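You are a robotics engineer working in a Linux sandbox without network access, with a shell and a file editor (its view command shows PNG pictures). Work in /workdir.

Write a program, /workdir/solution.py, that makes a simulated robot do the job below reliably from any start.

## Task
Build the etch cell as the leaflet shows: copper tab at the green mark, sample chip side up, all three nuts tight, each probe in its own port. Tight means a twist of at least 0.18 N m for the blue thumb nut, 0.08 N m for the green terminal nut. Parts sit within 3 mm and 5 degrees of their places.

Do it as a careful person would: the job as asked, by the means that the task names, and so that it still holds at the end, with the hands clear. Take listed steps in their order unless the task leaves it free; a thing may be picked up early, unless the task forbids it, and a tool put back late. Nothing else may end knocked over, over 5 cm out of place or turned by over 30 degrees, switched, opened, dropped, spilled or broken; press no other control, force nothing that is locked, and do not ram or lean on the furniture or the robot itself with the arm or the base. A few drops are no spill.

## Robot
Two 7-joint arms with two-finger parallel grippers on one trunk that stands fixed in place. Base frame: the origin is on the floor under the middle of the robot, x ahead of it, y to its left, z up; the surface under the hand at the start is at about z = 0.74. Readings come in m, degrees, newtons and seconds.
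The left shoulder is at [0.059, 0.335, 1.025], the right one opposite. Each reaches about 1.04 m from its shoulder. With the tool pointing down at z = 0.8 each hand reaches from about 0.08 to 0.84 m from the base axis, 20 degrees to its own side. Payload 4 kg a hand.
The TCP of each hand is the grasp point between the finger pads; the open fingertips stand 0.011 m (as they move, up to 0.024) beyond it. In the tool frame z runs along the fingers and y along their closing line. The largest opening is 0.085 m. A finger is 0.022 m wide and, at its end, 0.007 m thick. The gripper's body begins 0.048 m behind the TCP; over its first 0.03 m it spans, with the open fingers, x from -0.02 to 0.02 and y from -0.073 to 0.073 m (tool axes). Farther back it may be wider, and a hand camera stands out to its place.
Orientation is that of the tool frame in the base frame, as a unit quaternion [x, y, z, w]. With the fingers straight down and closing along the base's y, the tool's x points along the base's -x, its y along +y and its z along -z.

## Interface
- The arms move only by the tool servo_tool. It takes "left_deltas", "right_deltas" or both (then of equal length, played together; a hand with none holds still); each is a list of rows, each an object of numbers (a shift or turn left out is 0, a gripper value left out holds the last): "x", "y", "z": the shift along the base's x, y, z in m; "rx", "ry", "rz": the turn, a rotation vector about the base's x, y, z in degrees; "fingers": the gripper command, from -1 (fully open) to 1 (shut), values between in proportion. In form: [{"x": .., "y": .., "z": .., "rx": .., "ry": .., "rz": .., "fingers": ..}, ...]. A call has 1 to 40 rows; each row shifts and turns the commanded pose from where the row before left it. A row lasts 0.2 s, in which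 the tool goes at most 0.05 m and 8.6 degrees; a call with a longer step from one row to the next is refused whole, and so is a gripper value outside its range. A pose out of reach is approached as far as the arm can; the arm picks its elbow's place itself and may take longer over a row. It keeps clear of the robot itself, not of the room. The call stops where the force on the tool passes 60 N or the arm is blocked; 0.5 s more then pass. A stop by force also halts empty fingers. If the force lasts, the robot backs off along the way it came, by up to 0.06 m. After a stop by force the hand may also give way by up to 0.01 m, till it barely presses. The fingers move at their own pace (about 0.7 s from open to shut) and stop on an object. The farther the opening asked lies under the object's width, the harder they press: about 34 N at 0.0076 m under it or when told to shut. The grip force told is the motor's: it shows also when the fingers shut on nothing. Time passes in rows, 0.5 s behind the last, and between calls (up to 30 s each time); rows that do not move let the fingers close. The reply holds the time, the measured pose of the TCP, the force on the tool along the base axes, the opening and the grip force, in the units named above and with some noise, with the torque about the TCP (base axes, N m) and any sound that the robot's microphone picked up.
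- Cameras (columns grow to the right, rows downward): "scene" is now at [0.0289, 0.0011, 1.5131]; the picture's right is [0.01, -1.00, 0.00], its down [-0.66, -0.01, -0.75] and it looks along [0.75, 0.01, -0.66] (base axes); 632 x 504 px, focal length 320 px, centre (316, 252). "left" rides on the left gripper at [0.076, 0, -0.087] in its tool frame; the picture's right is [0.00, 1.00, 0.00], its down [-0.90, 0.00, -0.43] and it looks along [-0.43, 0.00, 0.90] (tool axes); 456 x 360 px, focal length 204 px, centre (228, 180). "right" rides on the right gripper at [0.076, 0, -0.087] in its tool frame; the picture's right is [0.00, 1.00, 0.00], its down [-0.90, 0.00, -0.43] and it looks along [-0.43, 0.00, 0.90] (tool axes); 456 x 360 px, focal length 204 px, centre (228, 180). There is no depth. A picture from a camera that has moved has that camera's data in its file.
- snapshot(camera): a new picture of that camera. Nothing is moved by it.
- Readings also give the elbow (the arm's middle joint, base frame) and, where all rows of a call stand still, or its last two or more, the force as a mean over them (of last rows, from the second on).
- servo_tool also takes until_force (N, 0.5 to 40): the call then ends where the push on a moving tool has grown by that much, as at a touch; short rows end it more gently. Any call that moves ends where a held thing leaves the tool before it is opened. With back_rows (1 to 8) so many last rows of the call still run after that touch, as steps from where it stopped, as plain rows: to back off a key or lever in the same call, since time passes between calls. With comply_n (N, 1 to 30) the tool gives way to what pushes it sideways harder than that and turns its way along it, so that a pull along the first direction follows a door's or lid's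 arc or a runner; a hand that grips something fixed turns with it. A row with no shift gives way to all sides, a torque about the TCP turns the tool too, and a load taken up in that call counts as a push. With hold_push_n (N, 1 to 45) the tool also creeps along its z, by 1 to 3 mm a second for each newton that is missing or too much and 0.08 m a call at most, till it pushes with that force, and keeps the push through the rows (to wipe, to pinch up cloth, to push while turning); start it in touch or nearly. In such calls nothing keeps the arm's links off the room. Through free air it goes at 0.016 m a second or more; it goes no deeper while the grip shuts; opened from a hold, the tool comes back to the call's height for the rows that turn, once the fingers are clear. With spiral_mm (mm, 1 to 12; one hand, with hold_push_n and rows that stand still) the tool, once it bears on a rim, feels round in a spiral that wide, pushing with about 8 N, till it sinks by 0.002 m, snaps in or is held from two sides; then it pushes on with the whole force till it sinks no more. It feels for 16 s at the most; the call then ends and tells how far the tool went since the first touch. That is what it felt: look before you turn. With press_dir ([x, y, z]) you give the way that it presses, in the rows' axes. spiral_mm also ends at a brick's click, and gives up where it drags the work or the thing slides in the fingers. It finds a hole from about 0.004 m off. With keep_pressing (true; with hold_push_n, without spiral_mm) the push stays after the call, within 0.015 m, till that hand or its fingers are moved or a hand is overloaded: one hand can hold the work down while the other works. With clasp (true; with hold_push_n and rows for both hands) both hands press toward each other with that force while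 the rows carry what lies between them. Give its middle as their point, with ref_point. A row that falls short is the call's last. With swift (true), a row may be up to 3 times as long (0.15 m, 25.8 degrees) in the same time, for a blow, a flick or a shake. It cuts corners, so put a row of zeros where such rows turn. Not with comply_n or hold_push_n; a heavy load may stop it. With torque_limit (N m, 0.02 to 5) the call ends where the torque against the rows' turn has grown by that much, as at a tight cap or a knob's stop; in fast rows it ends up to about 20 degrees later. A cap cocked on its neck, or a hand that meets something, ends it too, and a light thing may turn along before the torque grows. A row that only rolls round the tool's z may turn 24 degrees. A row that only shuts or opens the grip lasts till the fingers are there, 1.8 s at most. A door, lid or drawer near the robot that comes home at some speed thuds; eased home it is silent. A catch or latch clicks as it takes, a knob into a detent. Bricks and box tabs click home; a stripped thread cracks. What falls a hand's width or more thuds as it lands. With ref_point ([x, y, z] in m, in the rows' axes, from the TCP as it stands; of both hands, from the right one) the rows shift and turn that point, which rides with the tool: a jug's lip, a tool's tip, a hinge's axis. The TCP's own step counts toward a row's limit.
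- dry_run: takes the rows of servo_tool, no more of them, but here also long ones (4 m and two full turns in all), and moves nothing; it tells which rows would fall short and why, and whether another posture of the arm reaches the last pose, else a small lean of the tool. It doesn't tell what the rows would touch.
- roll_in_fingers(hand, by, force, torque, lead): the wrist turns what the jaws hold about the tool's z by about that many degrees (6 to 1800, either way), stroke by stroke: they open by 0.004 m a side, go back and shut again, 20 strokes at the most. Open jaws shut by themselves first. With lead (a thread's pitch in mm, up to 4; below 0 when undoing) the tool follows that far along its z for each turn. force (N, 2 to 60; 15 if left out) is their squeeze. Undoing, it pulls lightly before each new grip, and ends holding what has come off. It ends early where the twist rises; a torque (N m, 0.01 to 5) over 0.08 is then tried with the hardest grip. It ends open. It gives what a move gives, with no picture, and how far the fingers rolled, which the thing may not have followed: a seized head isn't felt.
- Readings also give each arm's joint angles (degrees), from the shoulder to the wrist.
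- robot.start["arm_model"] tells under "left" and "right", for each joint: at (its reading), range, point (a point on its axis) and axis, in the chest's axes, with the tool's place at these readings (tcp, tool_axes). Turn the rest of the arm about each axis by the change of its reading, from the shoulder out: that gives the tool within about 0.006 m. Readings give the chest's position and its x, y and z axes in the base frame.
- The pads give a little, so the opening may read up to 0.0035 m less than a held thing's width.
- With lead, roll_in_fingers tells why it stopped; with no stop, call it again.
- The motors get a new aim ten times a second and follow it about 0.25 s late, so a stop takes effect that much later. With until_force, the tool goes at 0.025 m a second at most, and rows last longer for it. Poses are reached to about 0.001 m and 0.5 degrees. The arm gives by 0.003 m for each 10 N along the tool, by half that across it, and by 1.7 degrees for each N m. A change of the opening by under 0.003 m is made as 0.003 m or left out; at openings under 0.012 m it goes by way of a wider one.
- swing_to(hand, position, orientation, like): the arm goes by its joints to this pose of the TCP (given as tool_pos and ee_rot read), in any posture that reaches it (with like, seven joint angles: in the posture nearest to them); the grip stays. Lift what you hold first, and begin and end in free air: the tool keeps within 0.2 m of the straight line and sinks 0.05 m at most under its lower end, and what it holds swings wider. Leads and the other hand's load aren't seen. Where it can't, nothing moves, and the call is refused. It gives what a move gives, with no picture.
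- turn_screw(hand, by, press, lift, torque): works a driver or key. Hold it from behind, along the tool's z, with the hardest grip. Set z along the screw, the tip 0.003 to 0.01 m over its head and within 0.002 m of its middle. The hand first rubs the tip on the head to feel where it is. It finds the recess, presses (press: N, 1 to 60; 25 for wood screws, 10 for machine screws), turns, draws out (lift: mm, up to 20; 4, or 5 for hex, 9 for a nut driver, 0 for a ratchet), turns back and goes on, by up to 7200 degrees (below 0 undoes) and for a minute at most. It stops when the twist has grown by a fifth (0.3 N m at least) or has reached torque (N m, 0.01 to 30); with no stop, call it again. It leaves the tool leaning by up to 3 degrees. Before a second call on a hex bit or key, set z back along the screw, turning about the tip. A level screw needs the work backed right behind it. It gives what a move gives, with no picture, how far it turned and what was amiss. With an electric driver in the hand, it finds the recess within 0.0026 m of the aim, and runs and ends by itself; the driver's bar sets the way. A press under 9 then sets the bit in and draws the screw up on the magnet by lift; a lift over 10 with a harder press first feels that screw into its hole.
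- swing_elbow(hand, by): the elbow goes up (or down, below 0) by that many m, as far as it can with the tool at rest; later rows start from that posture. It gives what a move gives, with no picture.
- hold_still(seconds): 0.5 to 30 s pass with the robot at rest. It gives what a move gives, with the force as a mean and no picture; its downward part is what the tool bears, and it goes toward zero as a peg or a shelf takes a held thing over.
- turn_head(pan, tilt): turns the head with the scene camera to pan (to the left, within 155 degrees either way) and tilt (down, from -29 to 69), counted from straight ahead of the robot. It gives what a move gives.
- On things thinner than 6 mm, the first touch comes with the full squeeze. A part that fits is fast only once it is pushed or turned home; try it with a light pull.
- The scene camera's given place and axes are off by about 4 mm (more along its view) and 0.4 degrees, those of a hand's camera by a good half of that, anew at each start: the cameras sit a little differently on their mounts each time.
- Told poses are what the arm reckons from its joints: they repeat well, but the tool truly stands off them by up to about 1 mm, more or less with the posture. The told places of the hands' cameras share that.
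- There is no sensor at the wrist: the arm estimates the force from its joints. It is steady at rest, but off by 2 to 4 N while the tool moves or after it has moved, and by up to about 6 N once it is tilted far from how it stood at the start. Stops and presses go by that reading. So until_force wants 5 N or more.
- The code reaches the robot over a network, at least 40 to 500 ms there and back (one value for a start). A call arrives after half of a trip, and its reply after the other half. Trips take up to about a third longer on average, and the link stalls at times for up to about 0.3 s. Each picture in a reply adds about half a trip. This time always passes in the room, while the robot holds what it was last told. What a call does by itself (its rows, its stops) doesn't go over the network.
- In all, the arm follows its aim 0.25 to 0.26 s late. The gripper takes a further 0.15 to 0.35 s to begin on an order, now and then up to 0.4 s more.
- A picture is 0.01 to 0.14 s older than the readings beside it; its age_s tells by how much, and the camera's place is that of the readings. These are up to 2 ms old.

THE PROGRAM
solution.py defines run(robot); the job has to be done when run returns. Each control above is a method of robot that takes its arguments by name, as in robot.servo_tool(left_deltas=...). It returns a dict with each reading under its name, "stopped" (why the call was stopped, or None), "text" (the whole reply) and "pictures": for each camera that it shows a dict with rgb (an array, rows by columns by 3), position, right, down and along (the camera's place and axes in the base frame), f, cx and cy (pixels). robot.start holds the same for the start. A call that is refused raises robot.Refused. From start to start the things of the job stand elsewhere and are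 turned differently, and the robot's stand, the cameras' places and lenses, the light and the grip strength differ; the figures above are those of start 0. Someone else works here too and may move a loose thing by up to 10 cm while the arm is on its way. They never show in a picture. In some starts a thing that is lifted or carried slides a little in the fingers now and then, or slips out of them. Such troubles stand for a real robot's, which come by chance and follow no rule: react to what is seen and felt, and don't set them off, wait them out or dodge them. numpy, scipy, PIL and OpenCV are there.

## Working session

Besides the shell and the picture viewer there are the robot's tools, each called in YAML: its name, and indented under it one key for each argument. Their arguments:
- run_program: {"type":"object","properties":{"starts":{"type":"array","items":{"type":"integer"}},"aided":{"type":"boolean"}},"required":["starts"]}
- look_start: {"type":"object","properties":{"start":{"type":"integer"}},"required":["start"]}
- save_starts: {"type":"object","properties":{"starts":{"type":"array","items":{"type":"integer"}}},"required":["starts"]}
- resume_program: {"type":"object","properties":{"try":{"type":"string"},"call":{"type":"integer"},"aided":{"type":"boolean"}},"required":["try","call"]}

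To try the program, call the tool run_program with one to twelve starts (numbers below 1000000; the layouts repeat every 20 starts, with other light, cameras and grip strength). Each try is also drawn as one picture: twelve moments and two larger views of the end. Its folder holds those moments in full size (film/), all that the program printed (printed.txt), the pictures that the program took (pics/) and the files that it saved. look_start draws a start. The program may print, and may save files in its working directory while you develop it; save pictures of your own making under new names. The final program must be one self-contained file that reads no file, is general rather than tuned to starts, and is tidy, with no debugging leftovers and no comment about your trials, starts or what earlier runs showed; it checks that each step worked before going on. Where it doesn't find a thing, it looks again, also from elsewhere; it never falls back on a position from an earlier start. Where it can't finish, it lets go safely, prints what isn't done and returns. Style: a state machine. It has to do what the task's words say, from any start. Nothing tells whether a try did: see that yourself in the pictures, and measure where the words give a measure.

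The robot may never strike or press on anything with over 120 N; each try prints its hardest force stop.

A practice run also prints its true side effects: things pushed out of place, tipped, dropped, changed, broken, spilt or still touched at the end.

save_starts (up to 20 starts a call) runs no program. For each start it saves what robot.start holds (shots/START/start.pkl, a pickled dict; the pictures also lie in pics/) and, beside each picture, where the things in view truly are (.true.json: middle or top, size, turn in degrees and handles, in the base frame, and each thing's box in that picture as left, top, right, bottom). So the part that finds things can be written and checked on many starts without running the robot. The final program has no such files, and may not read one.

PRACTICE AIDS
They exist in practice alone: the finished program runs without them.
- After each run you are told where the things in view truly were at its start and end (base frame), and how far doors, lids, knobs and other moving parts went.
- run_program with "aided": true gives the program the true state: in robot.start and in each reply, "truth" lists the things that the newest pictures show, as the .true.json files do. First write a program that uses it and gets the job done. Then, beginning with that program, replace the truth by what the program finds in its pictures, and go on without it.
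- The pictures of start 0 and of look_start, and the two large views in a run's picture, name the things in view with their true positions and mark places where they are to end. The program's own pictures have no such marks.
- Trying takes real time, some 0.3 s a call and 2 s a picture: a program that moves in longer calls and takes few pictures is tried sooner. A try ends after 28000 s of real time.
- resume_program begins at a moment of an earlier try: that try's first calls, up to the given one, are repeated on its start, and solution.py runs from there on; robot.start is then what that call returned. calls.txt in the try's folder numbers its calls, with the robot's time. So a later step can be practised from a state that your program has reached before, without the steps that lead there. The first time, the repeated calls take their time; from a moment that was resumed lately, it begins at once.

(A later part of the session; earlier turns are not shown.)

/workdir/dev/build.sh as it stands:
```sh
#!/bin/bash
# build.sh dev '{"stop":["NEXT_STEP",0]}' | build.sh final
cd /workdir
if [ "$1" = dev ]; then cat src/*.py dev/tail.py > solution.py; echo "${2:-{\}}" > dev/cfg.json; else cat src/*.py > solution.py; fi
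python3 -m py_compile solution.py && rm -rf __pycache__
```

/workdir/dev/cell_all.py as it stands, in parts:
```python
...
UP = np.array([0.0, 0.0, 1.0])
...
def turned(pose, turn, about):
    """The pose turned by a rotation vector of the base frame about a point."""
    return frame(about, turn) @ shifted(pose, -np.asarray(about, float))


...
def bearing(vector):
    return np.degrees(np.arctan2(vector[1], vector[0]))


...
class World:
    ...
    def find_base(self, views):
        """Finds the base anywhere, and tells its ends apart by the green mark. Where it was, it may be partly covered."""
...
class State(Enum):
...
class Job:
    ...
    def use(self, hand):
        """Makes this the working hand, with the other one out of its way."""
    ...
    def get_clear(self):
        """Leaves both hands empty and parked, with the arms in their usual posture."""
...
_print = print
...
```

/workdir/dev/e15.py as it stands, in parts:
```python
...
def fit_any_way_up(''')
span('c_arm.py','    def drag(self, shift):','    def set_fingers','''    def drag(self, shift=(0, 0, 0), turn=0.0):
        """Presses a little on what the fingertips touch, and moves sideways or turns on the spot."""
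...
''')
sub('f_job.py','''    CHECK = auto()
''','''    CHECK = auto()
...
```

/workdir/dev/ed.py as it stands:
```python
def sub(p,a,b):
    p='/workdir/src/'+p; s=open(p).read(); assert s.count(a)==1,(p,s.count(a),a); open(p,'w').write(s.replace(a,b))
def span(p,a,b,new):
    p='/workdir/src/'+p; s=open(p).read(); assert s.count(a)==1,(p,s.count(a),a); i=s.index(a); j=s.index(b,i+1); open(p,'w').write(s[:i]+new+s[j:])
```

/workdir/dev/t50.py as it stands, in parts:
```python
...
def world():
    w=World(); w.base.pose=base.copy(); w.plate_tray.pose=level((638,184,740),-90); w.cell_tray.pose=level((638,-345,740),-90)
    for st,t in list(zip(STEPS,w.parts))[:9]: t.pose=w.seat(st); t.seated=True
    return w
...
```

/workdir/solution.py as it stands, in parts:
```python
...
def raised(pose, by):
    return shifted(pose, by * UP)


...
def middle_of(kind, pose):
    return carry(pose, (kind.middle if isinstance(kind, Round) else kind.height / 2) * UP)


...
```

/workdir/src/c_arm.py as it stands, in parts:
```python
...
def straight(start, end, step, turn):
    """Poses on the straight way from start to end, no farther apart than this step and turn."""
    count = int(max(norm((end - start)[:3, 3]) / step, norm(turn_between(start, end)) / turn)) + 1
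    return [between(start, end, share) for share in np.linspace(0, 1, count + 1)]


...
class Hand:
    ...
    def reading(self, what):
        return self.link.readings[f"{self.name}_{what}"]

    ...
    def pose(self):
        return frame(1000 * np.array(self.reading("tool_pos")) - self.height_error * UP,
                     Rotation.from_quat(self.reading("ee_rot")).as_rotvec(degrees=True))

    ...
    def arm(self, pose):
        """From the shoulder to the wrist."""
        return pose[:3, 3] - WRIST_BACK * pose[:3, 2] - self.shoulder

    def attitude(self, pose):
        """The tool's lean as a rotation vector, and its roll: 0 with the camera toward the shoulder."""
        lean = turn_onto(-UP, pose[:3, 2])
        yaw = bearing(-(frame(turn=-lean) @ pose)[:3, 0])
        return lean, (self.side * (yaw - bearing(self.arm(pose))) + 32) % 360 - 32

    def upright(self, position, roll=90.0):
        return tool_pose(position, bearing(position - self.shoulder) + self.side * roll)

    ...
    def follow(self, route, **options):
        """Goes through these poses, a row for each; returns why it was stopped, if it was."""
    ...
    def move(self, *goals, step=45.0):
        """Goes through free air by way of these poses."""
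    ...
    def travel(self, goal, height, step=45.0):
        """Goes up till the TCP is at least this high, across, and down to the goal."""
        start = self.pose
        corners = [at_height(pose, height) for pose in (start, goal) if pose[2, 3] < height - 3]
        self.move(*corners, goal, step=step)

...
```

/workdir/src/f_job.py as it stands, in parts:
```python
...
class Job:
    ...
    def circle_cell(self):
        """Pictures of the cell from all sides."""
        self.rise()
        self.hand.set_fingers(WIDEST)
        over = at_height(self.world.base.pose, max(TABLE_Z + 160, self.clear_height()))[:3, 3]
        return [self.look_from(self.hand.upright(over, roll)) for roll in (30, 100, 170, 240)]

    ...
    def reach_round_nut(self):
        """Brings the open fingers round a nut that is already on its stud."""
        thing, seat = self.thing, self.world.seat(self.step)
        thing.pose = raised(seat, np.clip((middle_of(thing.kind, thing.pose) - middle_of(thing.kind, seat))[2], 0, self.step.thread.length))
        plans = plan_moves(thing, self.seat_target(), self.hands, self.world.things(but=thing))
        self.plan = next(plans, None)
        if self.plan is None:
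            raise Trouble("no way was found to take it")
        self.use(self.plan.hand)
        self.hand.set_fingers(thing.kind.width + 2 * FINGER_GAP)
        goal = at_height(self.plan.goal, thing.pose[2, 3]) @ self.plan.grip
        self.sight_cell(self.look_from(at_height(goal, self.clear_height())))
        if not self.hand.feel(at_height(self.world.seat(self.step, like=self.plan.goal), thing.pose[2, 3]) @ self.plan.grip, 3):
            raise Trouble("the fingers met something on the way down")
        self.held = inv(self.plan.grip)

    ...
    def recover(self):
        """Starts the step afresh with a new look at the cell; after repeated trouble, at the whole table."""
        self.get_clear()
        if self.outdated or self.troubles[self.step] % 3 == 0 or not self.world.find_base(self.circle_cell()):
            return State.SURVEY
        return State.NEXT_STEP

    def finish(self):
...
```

```bash
cd /workdir; f=$(ls -d runs/051*)/log.txt; grep -v " hold \|^    [a-z]* .* q[-01]\|    found" $f | sed "s/{'until_force': \([0-9]*\)[.0]*}/u\1/; s/servo //; s/, /,/g; s/ F \[[^]]*\]//" | cut -c1-170 | awk '/== TIGHTEN/{p=1} p||/^==|PRINT/' | head -100
```

```text
== RECOVER blue thumb nut call 469 real 0
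== NEXT_STEP blue thumb nut call 489 real 32
== LOCATE blue thumb nut call 489 real 32
== CHOOSE blue thumb nut call 496 real 41
== PICK blue thumb nut call 497 real 42
== SET_DOWN blue thumb nut call 507 real 55
== LOCATE blue thumb nut call 515 real 72
== CHOOSE blue thumb nut call 523 real 81
== PICK blue thumb nut call 524 real 81
== ALIGN blue thumb nut call 534 real 91
== INSERT blue thumb nut call 543 real 101
== TIGHTEN blue thumb nut call 548 real 115
  #549 t1125 r n1  pos [641.6,-16.3,833.3] open 36.7 gf 0 j [10,72,-67,47,61,85,52] 
  #550 t1126 r n2  pos [642.1,-16.9,833.2] open 36.7 gf 0 j [10,72,-66,47,61,86,52] 
  #551 t1161 roll_ r n0 {'by': 480,'lead': 1.25,'torque': 0.3} pos [641.8,-17.1,832.1] open 40.8 gf 0 j [23,60,-14,47,13,73,-49]  yaw 165 tq 0.17
      fingers rolled: 480.0 | strokes: 4
  #552 t1162 r n1  pos [641.8,-17.1,832.1] open 26.8 gf 33 j [23,60,-14,47,13,73,-49] 
  #553 t1164 r n7  pos [639.4,-24.0,831.9] open 26.8 gf 33 j [22,59,-15,50,13,71,-48] 
  #554 t1166 r n1  pos [639.4,-23.8,831.8] open 38.4 gf 0 j [22,59,-14,50,13,71,-48] 
PRINT blue thumb nut: TEST: base shoved
== RECOVER blue thumb nut call 554 real 196
  #555 t1167 r n1  pos [639.5,-23.8,831.8] open 35.5 gf 0 j [22,59,-14,50,13,71,-48] 
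  #556 t1168 r n4 u7 pos [639.6,-28.8,833.1] open 35.5 gf 1 j [22,59,-14,50,13,71,-48] STOP stopped in row 2 (right hand): the force on the tool changed by as much as was
  #557 t1170 r n3  pos [638.9,-29.3,881.0] open 35.5 gf 0 j [22,56,-14,47,12,77,-48] 
  #558 t1178 swing r n0  pos [419.6,-520.0,980.4] open 35.5 gf 0 j [-66,26,-55,97,23,68,94] 
  #559 t1179 r n1  pos [419.6,-520.0,980.5] open 85.2 gf 0 j [-66,26,-55,97,23,68,94] 
  #560 t1185 r n23  pos [638.1,64.0,900.1] open 85.2 gf 0 j [27,71,-53,19,49,97,141] 
  #563 t1190 r n15  pos [637.7,63.7,898.9] open 85.2 gf 0 j [28,70,-49,18,46,97,72] 
  #566 t1194 r n15  pos [638.2,63.8,900.3] open 85.2 gf 0 j [28,69,-42,19,39,95,2] 
  #569 t1199 r n15  pos [637.9,63.2,899.6] open 85.2 gf 0 j [28,68,-38,20,35,94,-67] 
== NEXT_STEP blue thumb nut call 571 real 220
== LOCATE blue thumb nut call 571 real 220
  #572 t1203 r n1  pos [637.9,63.3,899.6] open 85.2 gf 0 j [28,68,-38,20,35,94,-67] 
  #573 t1207 r n18  pos [645.1,-15.4,915.0] open 85.2 gf 0 j [15,63,-50,38,43,90,19] 
  #576 t1212 r n17  pos [632.0,-17.9,914.9] open 85.2 gf 0 j [11,64,-62,43,52,91,93] 
== TIGHTEN blue thumb nut call 578 real 227
  #579 t1216 r n1  pos [631.9,-18.3,914.8] open 36.7 gf 0 j [11,64,-62,43,52,91,93] 
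  #580 t1218 r n9  pos [638.9,-23.3,881.0] open 36.7 gf 0 j [11,65,-55,45,48,86,53] 
  #583 t1223 r n17 u7 pos [639.0,-23.6,831.1] open 36.7 gf 0 j [11,67,-54,49,49,80,52] 
  #584 t1225 r n1  pos [639.3,-23.1,832.0] open 36.7 gf 0 j [11,67,-54,49,49,80,52] 
  #585 t1226 r n2  pos [638.3,-24.3,831.7] open 36.7 gf 0 j [10,67,-54,49,49,80,51] 
  #586 t1276 roll_ r n0 {'by': 720,'lead': 1.25,'torque': 0.3} pos [639.6,-24.2,828.4] open 39.1 gf 0 j [30,58,8,51,-8,70,-101]  yaw 102 tq 0.07
      fingers rolled: 720.0 | strokes: 5
  #587 t1277 r n1  pos [639.7,-24.3,828.4] open 36.0 gf 0 j [30,58,8,51,-8,70,-101] 
  #588 t1285 r n35  pos [639.1,-24.3,828.5] open 36.0 gf 0 j [18,61,-26,50,24,72,62] 
  #589 t1334 roll_ r n0 {'by': 720,'lead': 1.25,'torque': 0.3} pos [639.8,-24.5,826.0] open 37.9 gf 0 j [33,58,15,52,-13,70,-99]  yaw 101 tq 0.16
      fingers rolled: 720.0 | strokes: 5
  #590 t1335 r n1  pos [639.8,-24.5,826.0] open 37.9 gf 0 j [33,58,15,52,-13,70,-99] 
  #591 t1343 r n35  pos [639.4,-24.8,825.5] open 37.9 gf 0 j [19,60,-21,50,19,71,64] 
  #592 t1362 roll_ r n0 {'by': 720,'lead': 1.25,'torque': 0.3} pos [639.3,-24.2,824.9] open 37.6 gf 0 j [37,60,27,51,-24,72,-149] STOP the twist at the wrist rose to the 
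      fingers rolled: 210.0 | strokes: 3
  #593 t1363 r n1  pos [639.3,-24.2,824.9] open 37.6 gf 0 j [37,60,27,51,-24,72,-149] 
  #594 t1367 r n25  pos [638.9,-24.3,825.0] open 37.9 gf 0 j [51,81,97,53,-87,101,-175] 
  #595 t1385 roll_ r n0 {'by': 720,'lead': 1.25,'torque': 0.3} pos [639.5,-27.8,831.9] open 0.0 gf 26 j [50,71,76,55,-69,89,4] STOP the grip shut on nothing yaw -178 tq 0
      fingers rolled: 0.0 | strokes: 0
PRINT blue thumb nut: the screwing was stopped: the grip shut on nothing
== RECOVER blue thumb nut call 595 real 552
  #596 t1386 r n1  pos [639.5,-27.8,831.9] open 36.7 gf 0 j [50,71,76,55,-69,89,4] 
  #597 t1388 r n4 u7 pos [639.7,-27.8,844.0] open 36.7 gf 0 j [50,71,76,54,-68,90,3] 
  #598 t1389 r n3  pos [639.4,-27.8,881.5] open 36.7 gf 0 j [49,68,76,51,-66,93,2] 
  #599 t1396 swing r n0  pos [420.1,-519.9,980.3] open 36.7 gf 0 j [-65,26,-54,97,23,68,94] 
  #600 t1398 r n1  pos [420.1,-519.8,980.1] open 85.2 gf 0 j [-65,26,-54,97,23,68,94] 
  #601 t1403 r n22  pos [641.1,59.9,899.4] open 85.2 gf 0 j [27,71,-52,17,49,97,142] 
  #604 t1408 r n15  pos [639.9,59.5,899.2] open 85.2 gf 0 j [27,70,-49,19,46,96,72] 
  #607 t1413 r n15  pos [640.4,58.8,900.1] open 85.2 gf 0 j [28,69,-41,20,38,95,2] 
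  #610 t1418 r n15  pos [640.5,59.4,899.7] open 85.2 gf 0 j [28,68,-38,20,35,94,-66] 
== NEXT_STEP blue thumb nut call 612 real 578
== LOCATE blue thumb nut call 612 real 578
  #613 t1422 r n1  pos [640.5,59.4,899.6] open 85.2 gf 0 j [28,68,-38,20,35,94,-66] 
  #614 t1425 r n14  pos [672.2,-21.0,912.7] open 85.2 gf 0 j [18,66,-45,27,41,93,4] 
  #617 t1431 r n17  pos [659.2,-18.6,912.3] open 85.2 gf 0 j [15,65,-54,33,48,92,79] 
== TIGHTEN blue thumb nut call 619 real 587
  #620 t1434 r n1  pos [659.3,-18.5,912.3] open 36.4 gf 0 j [15,65,-54,33,48,92,79] 
  #621 t1436 r n6  pos [665.4,-26.7,881.4] open 36.4 gf 0 j [14,67,-50,35,45,88,55] 
  #624 t1442 r n19 u7 pos [665.3,-26.2,825.3] open 36.4 gf 0 j [13,70,-51,41,47,82,52] 
  #625 t1443 r n1  pos [665.4,-26.0,825.8] open 36.4 gf 0 j [13,70,-51,41,47,82,52] 
  #626 t1444 r n2  pos [665.4,-26.0,825.8] open 36.4 gf 0 j [13,70,-51,41,47,82,52] 
  #627 t1457 roll_ r n0 {'by': 720,'lead': 1.25,'torque': 0.3} pos [665.7,-26.2,826.0] open 40.0 gf 0 j [14,69,-46,41,43,81,29] STOP the twist at the wrist rose to the to
      fingers rolled: 21.0 | strokes: 2
  #628 t1458 r n1  pos [665.7,-26.2,826.1] open 36.0 gf 0 j [14,68,-46,41,43,81,29] 
  #629 t1460 r n6  pos [665.0,-26.6,826.5] open 36.0 gf 0 j [13,69,-48,41,45,81,53] 
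  #630 t1474 roll_ r n0 {'by': 720,'lead': 1.25,'torque': 0.3} pos [665.7,-26.4,826.4] open 40.0 gf 0 j [14,68,-43,41,40,80,26] STOP the twist at the wrist rose to the to
      fingers rolled: 22.0 | strokes: 2
  #631 t1476 r n1  pos [665.7,-26.3,826.4] open 36.0 gf 0 j [14,68,-43,41,40,80,26] 
  #632 t1477 r n4 u7 pos [665.5,-26.0,839.0] open 36.0 gf 0 j [14,67,-43,40,39,81,26] 
== CHECK blue thumb nut call 632 real 672
  #633 t1478 r n3  pos [664.9,-26.4,881.1] open 36.0 gf 0 j [15,65,-43,36,38,86,28] 
  #634 t1480 r n1  pos [665.2,-26.1,881.1] open 85.2 gf 0 j [16,65,-43,36,38,86,28] 
  #635 t1482 r n6  pos [672.0,-19.8,907.6] open 85.2 gf 0 j [19,65,-38,27,34,92,5] 
  #638 t1487 r n16  pos [659.9,-17.9,908.0] open 85.2 gf 0 j [17,65,-48,32,42,91,81] 
== NEXT_STEP blue thumb nut call 640 real 681
```

```bash
cd /workdir/dev; python3 - <<'EOF'
from ed import *
sub('c_arm.py','''        return lean, (self.side * (yaw - bearing(self.arm(pose))) + 32) % 360 - 32
''','''        least = 15 if self.reading("joint angles")[6] < 0 else -60      # near the last joint's stops, the pose doesn't tell them apart
        return lean, (self.side * (yaw - bearing(self.arm(pose))) - least) % 360 + least
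''')
EOF
cat > p10.py <<'EOF'
job.troubles[job.step] = 1
job.get_clear()
for h in job.hands[::-1]:
    job.use(h)
    P = np.array((600., h.side * 60, 930))
    for goal in (-150, -173, 160, 173):
        h.move(h.upright(P, 120))
        for k in range(3):
            d = goal - h.reading("joint angles")[6]
            for part in (1, 1):
                h.follow(straight(h.pose, turned(h.pose, -h.side * d / 2 * UP, h.pose[:3, 3]), 5, 8))
        a = (np.round(h.reading("joint angles")).tolist(), round(h.attitude(h.pose)[1]))
        h.travel(h.upright(P, 110), 950)
        _print(h.name, goal, a, '->', np.round(h.reading("joint angles")).tolist(), round(h.attitude(h.pose)[1]))
job.state = State.FINISH
EOF
./build.sh dev '{"resume":"/workdir/runs/made/states/0469_RECOVER","patch":"/workdir/dev/p10.py"}'
```

```text
(no output)
```

resume_program:
  try: "046_start1178"
  call: 469

```text
start 1178: the program ran to its end; ended at 1170 s after 77 calls; force stops 0; side effects: none; picture: runs/052_start1178/film.png
truly, at the start (base frame, m): etch cell base middle [0.646, 0.068, 0.779], turned -93.0 degrees; copper contact plate middle [0.571, 0.335, 0.765], turned -90.0 degrees; beige sample plate middle [0.672, 0.335, 0.761], turned -90.0 degrees; purple chip sample middle [0.525, 0.255, 0.753], turned -90.0 degrees; black seal plate middle [0.75, 0.335, 0.758], turned -90.0 degrees; white cell body middle [0.685, -0.195, 0.775], turned -90.0 degrees; orange spacer ring middle [0.607, -0.233, 0.75], turned -176.0 degrees; orange spacer ring middle [0.521, -0.169, 0.75], turned 57.0 degrees; grey cell lid middle [0.595, -0.133, 0.756], turned -90.0 degrees; red counter electrode middle [0.762, -0.217, 0.787], turned -90.0 degrees; blue reference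 electrode middle [0.762, -0.129, 0.787], turned -90.0 degrees; black heat probe middle [0.762, -0.261, 0.787], turned -90.0 degrees; yellow gas tube middle [0.762, -0.173, 0.787], turned -90.0 degrees; blue thumb nut middle [0.536, -0.287, 0.756], turned 22.0 degrees; blue thumb nut middle [0.464, -0.315, 0.752], turned -12.0 degrees; green terminal nut middle [0.466, 0.399, 0.75], turned -78.0 degrees
truly, at the end (base frame, m): etch cell base middle [0.646, 0.068, 0.779], turned -93.0 degrees; copper contact plate middle [0.622, 0.07, 0.77], turned -93.0 degrees; beige sample plate middle [0.647, 0.068, 0.771], turned -93.0 degrees; white cell body middle [0.646, 0.069, 0.808], turned -93.0 degrees; grey cell lid middle [0.595, -0.133, 0.756], turned -90.0 degrees; red counter electrode middle [0.762, -0.217, 0.787], turned -90.0 degrees; blue reference electrode middle [0.762, -0.129, 0.787], turned -90.0 degrees; black heat probe middle [0.762, -0.261, 0.787], turned -90.0 degrees; yellow gas tube middle [0.762, -0.173, 0.787], turned -90.0 degrees; blue thumb nut middle [0.65, 0.154, 0.806], turned 55.0 degrees; blue thumb nut middle [0.467, 0.151, 0.752], turned -68.0 degrees; green terminal nut middle [0.466, 0.399, 0.75], turned -78.0 degrees; plate parts board middle [0.64, 0.335, 0.748], turned -90.0 degrees
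right -150 ([29.0, 45.0, 6.0, 60.0, -4.0, 75.0, -150.0], 333) -> [9.0, 52.0, -42.0, 59.0, 32.0, 80.0, 52.0] 110
right -173 ([32.0, 46.0, 13.0, 60.0, -9.0, 75.0, -173.0], 359) -> [10.0, 52.0, -42.0, 59.0, 32.0, 80.0, 52.0] 110
right 160 ([4.0, 59.0, -64.0, 58.0, 50.0, 88.0, 160.0], -6) -> [9.0, 52.0, -42.0, 59.0, 33.0, 80.0, 52.0] 110
right 173 ([4.0, 60.0, -66.0, 58.0, 52.0, 88.0, 173.0], -20) -> [10.0, 52.0, -42.0, 58.0, 32.0, 80.0, 52.0] 110
left -150 ([35.0, 46.0, 19.0, 60.0, -14.0, 76.0, -150.0], 338) -> [13.0, 49.0, -31.0, 59.0, 23.0, 78.0, 57.0] 110
left -173 ([38.0, 47.0, 27.0, 60.0, -20.0, 77.0, -173.0], 365) -> [14.0, 48.0, -29.0, 59.0, 22.0, 77.0, 58.0] 110
left 160 ([7.0, 54.0, -52.0, 58.0, 40.0, 83.0, 160.0], -2) -> [14.0, 49.0, -29.0, 59.0, 22.0, 77.0, 58.0] 110
left 173 ([6.0, 56.0, -55.0, 58.0, 43.0, 84.0, 173.0], -16) -> [13.0, 49.0, -32.0, 59.0, 24.0, 78.0, 57.0] 110
#546 Not done: blue thumb nut, green terminal nut, grey lid, yellow probe, black probe, blue probe, red probe.
steps done 8 calls 546 real 121 cpu 1 MB 83
```

```bash
cd /workdir; cat runs/052*/printed.txt
```

```text
right -150 ([29.0, 45.0, 6.0, 60.0, -4.0, 75.0, -150.0], 333) -> [9.0, 52.0, -42.0, 59.0, 32.0, 80.0, 52.0] 110
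right -173 ([32.0, 46.0, 13.0, 60.0, -9.0, 75.0, -173.0], 359) -> [10.0, 52.0, -42.0, 59.0, 32.0, 80.0, 52.0] 110
right 160 ([4.0, 59.0, -64.0, 58.0, 50.0, 88.0, 160.0], -6) -> [9.0, 52.0, -42.0, 59.0, 33.0, 80.0, 52.0] 110
right 173 ([4.0, 60.0, -66.0, 58.0, 52.0, 88.0, 173.0], -20) -> [10.0, 52.0, -42.0, 58.0, 32.0, 80.0, 52.0] 110
left -150 ([35.0, 46.0, 19.0, 60.0, -14.0, 76.0, -150.0], 338) -> [13.0, 49.0, -31.0, 59.0, 23.0, 78.0, 57.0] 110
left -173 ([38.0, 47.0, 27.0, 60.0, -20.0, 77.0, -173.0], 365) -> [14.0, 48.0, -29.0, 59.0, 22.0, 77.0, 58.0] 110
left 160 ([7.0, 54.0, -52.0, 58.0, 40.0, 83.0, 160.0], -2) -> [14.0, 49.0, -29.0, 59.0, 22.0, 77.0, 58.0] 110
left 173 ([6.0, 56.0, -55.0, 58.0, 43.0, 84.0, 173.0], -16) -> [13.0, 49.0, -32.0, 59.0, 24.0, 78.0, 57.0] 110
#546 Not done: blue thumb nut, green terminal nut, grey lid, yellow probe, black probe, blue probe, red probe.
steps done 8 calls 546 real 121 cpu 1 MB 83
```

```bash
cd /workdir/dev; python3 - <<'EOF'
from ed import *
sub('f_job.py','''        if self.outdated or self.troubles[self.step] % 3 == 0 or not self.world.find_base(self.circle_cell()):
            return State.SURVEY
        return State.NEXT_STEP
''','''        if self.outdated or self.troubles[self.step] % 3 == 0:
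            return State.SURVEY
        self.world.find_base(self.circle_cell())
        return State.NEXT_STEP
''')
EOF
cd ..; cat runs/046_start1051/printed.txt; python3 dev/fp.py 046_start1051 125 215 7 .5; sed -n 125,215p runs/046_start1051/calls.txt | awk '{printf "%s:%s:%s ", $1,$2,substr($4,1,4)}' | fold -w 200
```

```text
purple chip sample: the right hand did not get where it was sent: it fell short
The etch cell is built.
125 149_left.json [644.0, -25.0, 831.0] z-axis [-0.0, 0.0, -1.0] tilt 0 camyaw -91
134 159_left.json [650.0, -32.0, 870.0] z-axis [0.0, 0.0, -1.0] tilt 0 camyaw -47
137 162_left.json [637.0, -33.0, 871.0] z-axis [-0.0, -0.0, -1.0] tilt 0 camyaw -127
142 168_right.json [528.0, 181.0, 869.0] z-axis [0.0, 0.0, -1.0] tilt 0 camyaw 63
145 171_right.json [516.0, 179.0, 870.0] z-axis [-0.0, 0.01, -1.0] tilt 1 camyaw 143
150 177_right.json [523.0, 173.0, 806.0] z-axis [-0.0, 0.0, -1.0] tilt 0 camyaw 90
156 184_right.json [523.0, 172.0, 830.0] z-axis [0.01, 0.0, -1.0] tilt 0 camyaw 90
159 187_right.json [644.0, -26.0, 870.0] z-axis [0.0, 0.0, -1.0] tilt 1 camyaw 105
162 190_right.json [643.0, -27.0, 809.0] z-axis [0.0, -0.0, -1.0] tilt 0 camyaw 105
165 193_right.json [643.0, -26.0, 800.0] z-axis [0.0, -0.0, -1.0] tilt 0 camyaw 105
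173 202_right.json [650.0, -19.0, 870.0] z-axis [-0.0, 0.0, -1.0] tilt 1 camyaw 43
176 205_right.json [637.0, -18.0, 870.0] z-axis [0.0, 0.0, -1.0] tilt 0 camyaw 123
186 216_right.json [650.0, -20.0, 870.0] z-axis [0.0, 0.0, -1.0] tilt 0 camyaw 43
189 220_right.json [637.0, -19.0, 870.0] z-axis [0.0, 0.0, -1.0] tilt 0 camyaw 123
201 233_right.json [652.0, -23.0, 871.0] z-axis [0.0, 0.0, -1.0] tilt 1 camyaw 23
204 236_right.json [640.0, -16.0, 871.0] z-axis [-0.0, 0.0, -1.0] tilt 0 camyaw 103
214 247_right.json [652.0, -23.0, 870.0] z-axis [-0.0, 0.0, -1.0] tilt 0 camyaw 23
125:228.3:snap 126:231.9:serv 127:233.1:serv 128:234.2:serv 129:235.4:serv 130:236.7:serv 131:237.9:serv 132:240.7:serv 133:241.7:hold 134:241.8:snap 135:245.6:serv 136:246.6:hold 137:246.7:snap 138:2
51.0:swin 139:251.8:serv 140:257.3:serv 141:258.4:hold 142:258.5:snap 143:262.3:serv 144:263.3:hold 145:263.4:snap 146:264.4:dry_ 147:266.0:serv 148:269.5:serv 149:270.6:hold 150:270.6:snap 151:272.7:
serv 152:274.1:serv 153:275.4:serv 154:277.4:serv 155:278.4:hold 156:278.5:snap 157:282.7:serv 158:283.8:hold 159:283.8:snap 160:287.7:serv 161:288.8:hold 162:288.8:snap 163:291.1:serv 164:292.1:hold 
165:292.2:snap 166:293.0:serv 167:294.2:serv 168:295.5:serv 169:296.7:serv 170:298.4:serv 171:301.6:serv 172:302.7:hold 173:302.8:snap 174:306.8:serv 175:307.8:hold 176:307.9:snap 177:309.8:serv 178:3
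12.9:serv 179:314.5:serv 180:317.1:serv 181:320.0:serv 182:321.4:serv 183:323.1:serv 184:324.5:serv 185:325.5:hold 186:325.6:snap 187:329.6:serv 188:330.6:hold 189:330.7:snap 190:332.4:serv 191:335.8:
serv 192:337.3:serv 193:339.9:serv 194:341.5:serv 195:343.0:serv 196:344.4:serv 197:345.7:serv 198:347.3:serv 199:349.7:serv 200:350.7:hold 201:350.8:snap 202:354.8:serv 203:355.8:hold 204:355.9:snap 
205:357.6:serv 206:361.1:serv 207:363.7:serv 208:366.5:serv 209:367.6:serv 210:369.1:serv 211:370.7:serv 212:373.3:serv 213:374.3:hold 214:374.4:snap 215:378.4:serv 
```

```bash
cd /workdir; diff -u src_bak_046/c_arm.py src/c_arm.py | grep "^[+-]"; diff -u src_bak_046/f_job.py src/f_job.py | grep "^[+-]"; dev/build.sh final; python3 -m pyflakes solution.py 2>&1 | head; awk 'length>135{print FILENAME": "FNR": "length}' solution.py; head -30 solution.py; cp solution.py final_053.py; rm -rf src_bak_053; cp -r src src_bak_053; md5sum solution.py
```

```text
--- src_bak_046/c_arm.py	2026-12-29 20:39:25.864852684 +0000
+++ src/c_arm.py	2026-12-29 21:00:25.295831106 +0000
+class Cornered(Trouble):
+    """The arm ran into a joint's end or the robot's body."""
+
+
+PARKING_Z = 980.0
+FELL_SHORT = "it fell short"
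-        return lean, (self.side * (yaw - bearing(self.arm(pose))) + 32) % 360 - 32
+        least = 15 if self.reading("joint angles")[6] < 0 else -60      # near the last joint's stops, the pose doesn't tell them apart
+        return lean, (self.side * (yaw - bearing(self.arm(pose))) - least) % 360 + least
-            if stopped:
-                return stopped
+            if stopped or norm((self.pose - route[:first + 41][-1])[:3, 3]) > 5:
+                return stopped or FELL_SHORT
-        if stopped or norm(self.pose[:3, 3] - route[-1][:3, 3]) > 5:
-            raise Trouble(f"the {self.name} hand did not get where it was sent: {stopped or 'it fell short'}")
+        if stopped:
+            trouble = Cornered if stopped == FELL_SHORT else Trouble
+            raise trouble(f"the {self.name} hand did not get where it was sent: {stopped}")
-    def park(self):
-        """Goes out of the other hand's way; if it can, by the joints and into the arm's usual posture."""
-        if self.parked:
-            return
-        pose = tool_pose((420, self.side * 520, 980), self.side * 90)
+    def swing(self, pose):
+        """Goes to a pose high over the table; if it can, by the joints and into the arm's usual posture."""
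-        self.parked = True
+
+    def unwind(self):
+        """Frees a cornered arm, upward."""
+        self.swing(self.within_reach(self.upright(at_height(self.pose, PARKING_Z)[:3, 3], 120)))
+
+    def park(self):
+        """Goes out of the other hand's way."""
+        if not self.parked:
+            self.swing(tool_pose((420, self.side * 520, PARKING_Z), self.side * 90))
+            self.parked = True
--- src_bak_046/f_job.py	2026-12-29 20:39:25.865013294 +0000
+++ src/f_job.py	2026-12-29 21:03:57.296347540 +0000
+        self.cornered = {}      # the hand that last fell short in each step
+            if isinstance(trouble, Cornered):
+                self.cornered[self.step] = self.hand
-    def clear_height(self):
-        """The height of the TCP at which the hand, with what it holds, passes over everything."""
-        if self.held is None:
+    def clear_height(self, grip=None):
+        """The height of the TCP at which the hand passes over everything, with what it holds or is to hold by this grip."""
+        held = self.held if grip is None else inv(grip)
+        if held is None:
-        return self.world.top(but=self.thing) + 15 + max(30, carry(self.held, self.thing.kind.hull())[:, 2].max())
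+        return self.world.top(but=self.thing) + 15 + max(30, carry(held, self.thing.kind.hull())[:, 2].max())
+    # Helpers for getting clear
+
+    def put_back(self):
+        """Takes the held part back to where it lay. One that has caught on something is not pulled at any more."""
+        place = self.plan.start @ inv(self.held)
+        try:
+            if apart(self.hand.pose, place) + norm(turn_between(self.hand.pose, place)) > 10:
+                self.hand.travel(raised(place, LIFT), self.clear_height(), step=28.0)
+            self.lower(self.plan.start)
+        except Cornered:
+            raise
+        except Trouble as trouble:
+            print(f"While putting it back: {trouble}")
+
+    def empty_hand(self):
+        hand = self.hand
+        if self.held is not None and hand.holds(self.thing.kind.width):
+            self.put_back()
+        if self.held is not None and not hand.holds(self.thing.kind.width):
+            self.thing.pose, self.held = at_height(hand.pose @ self.held, TABLE_Z + TRAY_FLOOR), None
+        if self.thing is not None and hand.pose[2, 3] < self.clear_height() - 3 or self.held is not None:
+            self.release()
+        self.rise()
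+
+    def get_clear(self):
+        """Leaves both hands empty and parked, with the arms in their usual posture."""
+        try:
+            self.empty_hand()
+        except Cornered:
+            self.hand.unwind()
+            self.empty_hand()
+        for hand in self.hands:
+            hand.park()
+
-        hands = sorted(self.hands, key=lambda hand: hand is not self.hand)
+        hands = sorted(self.hands, key=lambda hand: (hand is self.cornered.get(self.step), hand is not self.hand))
-                if hand.can_follow([take, raised(take, LIFT), raised(leave, target.entry + 15), leave]):
+                over_take, over_leave = (at_height(pose, self.clear_height(plan.grip)) for pose in (take, leave))
+                if hand.can_follow([over_take, take, over_take, over_leave, leave]):
-            if hand.can_follow([raised(tool, LIFT), tool, shifted(tool, shift)]):
+            if hand.can_follow([at_height(tool, self.clear_height()), tool, shifted(tool, shift)]):
-    def empty_hand(self):
-        """Puts back what the hand holds where it was taken from, and gets the hand clear."""
-        hand = self.hand
-        if self.held is not None and hand.holds(self.thing.kind.width):
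-            hand.travel(raised(self.plan.start @ inv(self.held), LIFT), self.clear_height(), step=28.0)
-            self.lower(self.plan.start)
-        elif self.held is not None:
-            self.thing.pose, self.held = at_height(hand.pose @ self.held, TABLE_Z + TRAY_FLOOR), None
-        if self.thing is not None and hand.pose[2, 3] < self.clear_height() - 3 or self.held is not None:
-            self.release()
-        self.rise()
-
-        """Starts the step afresh; after repeated trouble, with a new look at the whole table."""
-        self.empty_hand()
-        return State.SURVEY if self.outdated or self.troubles[self.step] % 3 == 0 else State.NEXT_STEP
+        """Starts the step afresh with a new look at the cell; after repeated trouble, at the whole table."""
+        self.get_clear()
+        if self.outdated or self.troubles[self.step] % 3 == 0:
+            return State.SURVEY
+        self.world.find_base(self.circle_cell())
+        return State.NEXT_STEP
-        for action in (self.empty_hand, *(hand.park for hand in self.hands)):
+        for _ in range(3):
-                action()
+                self.get_clear()
+                break
python3.13: No module named pyflakes
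solution.py: 2346: 140
"""Builds the etch cell that the leaflet shows, with two arms and their hand cameras.

Lengths are in millimetres and angles in degrees; poses are 4 x 4 matrices in the base frame.
A part's own frame lies in the middle of its underside, with x along its length and z up.
"""
import re
from collections import Counter
from dataclasses import dataclass, replace
from enum import Enum, auto
from functools import lru_cache
from itertools import islice, product

import cv2
import numpy as np
from numpy.linalg import inv, norm
from scipy.spatial.transform import Rotation


# ---------------------------------------------------------------------------------------------
# Poses
# ---------------------------------------------------------------------------------------------

UP = np.array([0.0, 0.0, 1.0])


def frame(shift=(0, 0, 0), turn=(0, 0, 0)):
    """The pose with this origin and rotation vector."""
    pose = np.eye(4)
    pose[:3, :3] = cv2.Rodrigues(np.radians(np.asarray(turn, float)))[0]
    pose[:3, 3] = shift
13a8f11ebaa7aadf33a8854168e2bca8  solution.py
```

```bash
cd /workdir/dev; sed -n 2346p ../solution.py; python3 - <<'EOF'
from ed import *
sub('c_arm.py','''        least = 15 if self.reading("joint angles")[6] < 0 else -60      # near the last joint's stops, the pose doesn't tell them apart
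''','''        # The pose is much the same at both stops of the last joint, so its reading has to tell which of them is near.
        least = 15 if self.reading("joint angles")[6] < 0 else -60
''')
sub('f_job.py','''        thing.pose = raised(seat, np.clip((middle_of(thing.kind, thing.pose) - middle_of(thing.kind, seat))[2], 0, self.step.thread.length))
''','''        height = (middle_of(thing.kind, thing.pose) - middle_of(thing.kind, seat))[2]
        thing.pose = raised(seat, np.clip(height, 0, self.step.thread.length))
''')
EOF
cd ..; dev/build.sh final; awk 'length>132{print FILENAME": "FNR": "length}' solution.py; cp solution.py final_053.py; rm -rf src_bak_053; cp -r src src_bak_053; md5sum solution.py
```

```text
        thing.pose = raised(seat, np.clip((middle_of(thing.kind, thing.pose) - middle_of(thing.kind, seat))[2], 0, self.step.thread.length))
a1b641eb1ad2d498cf263df36ed4167c  solution.py
```

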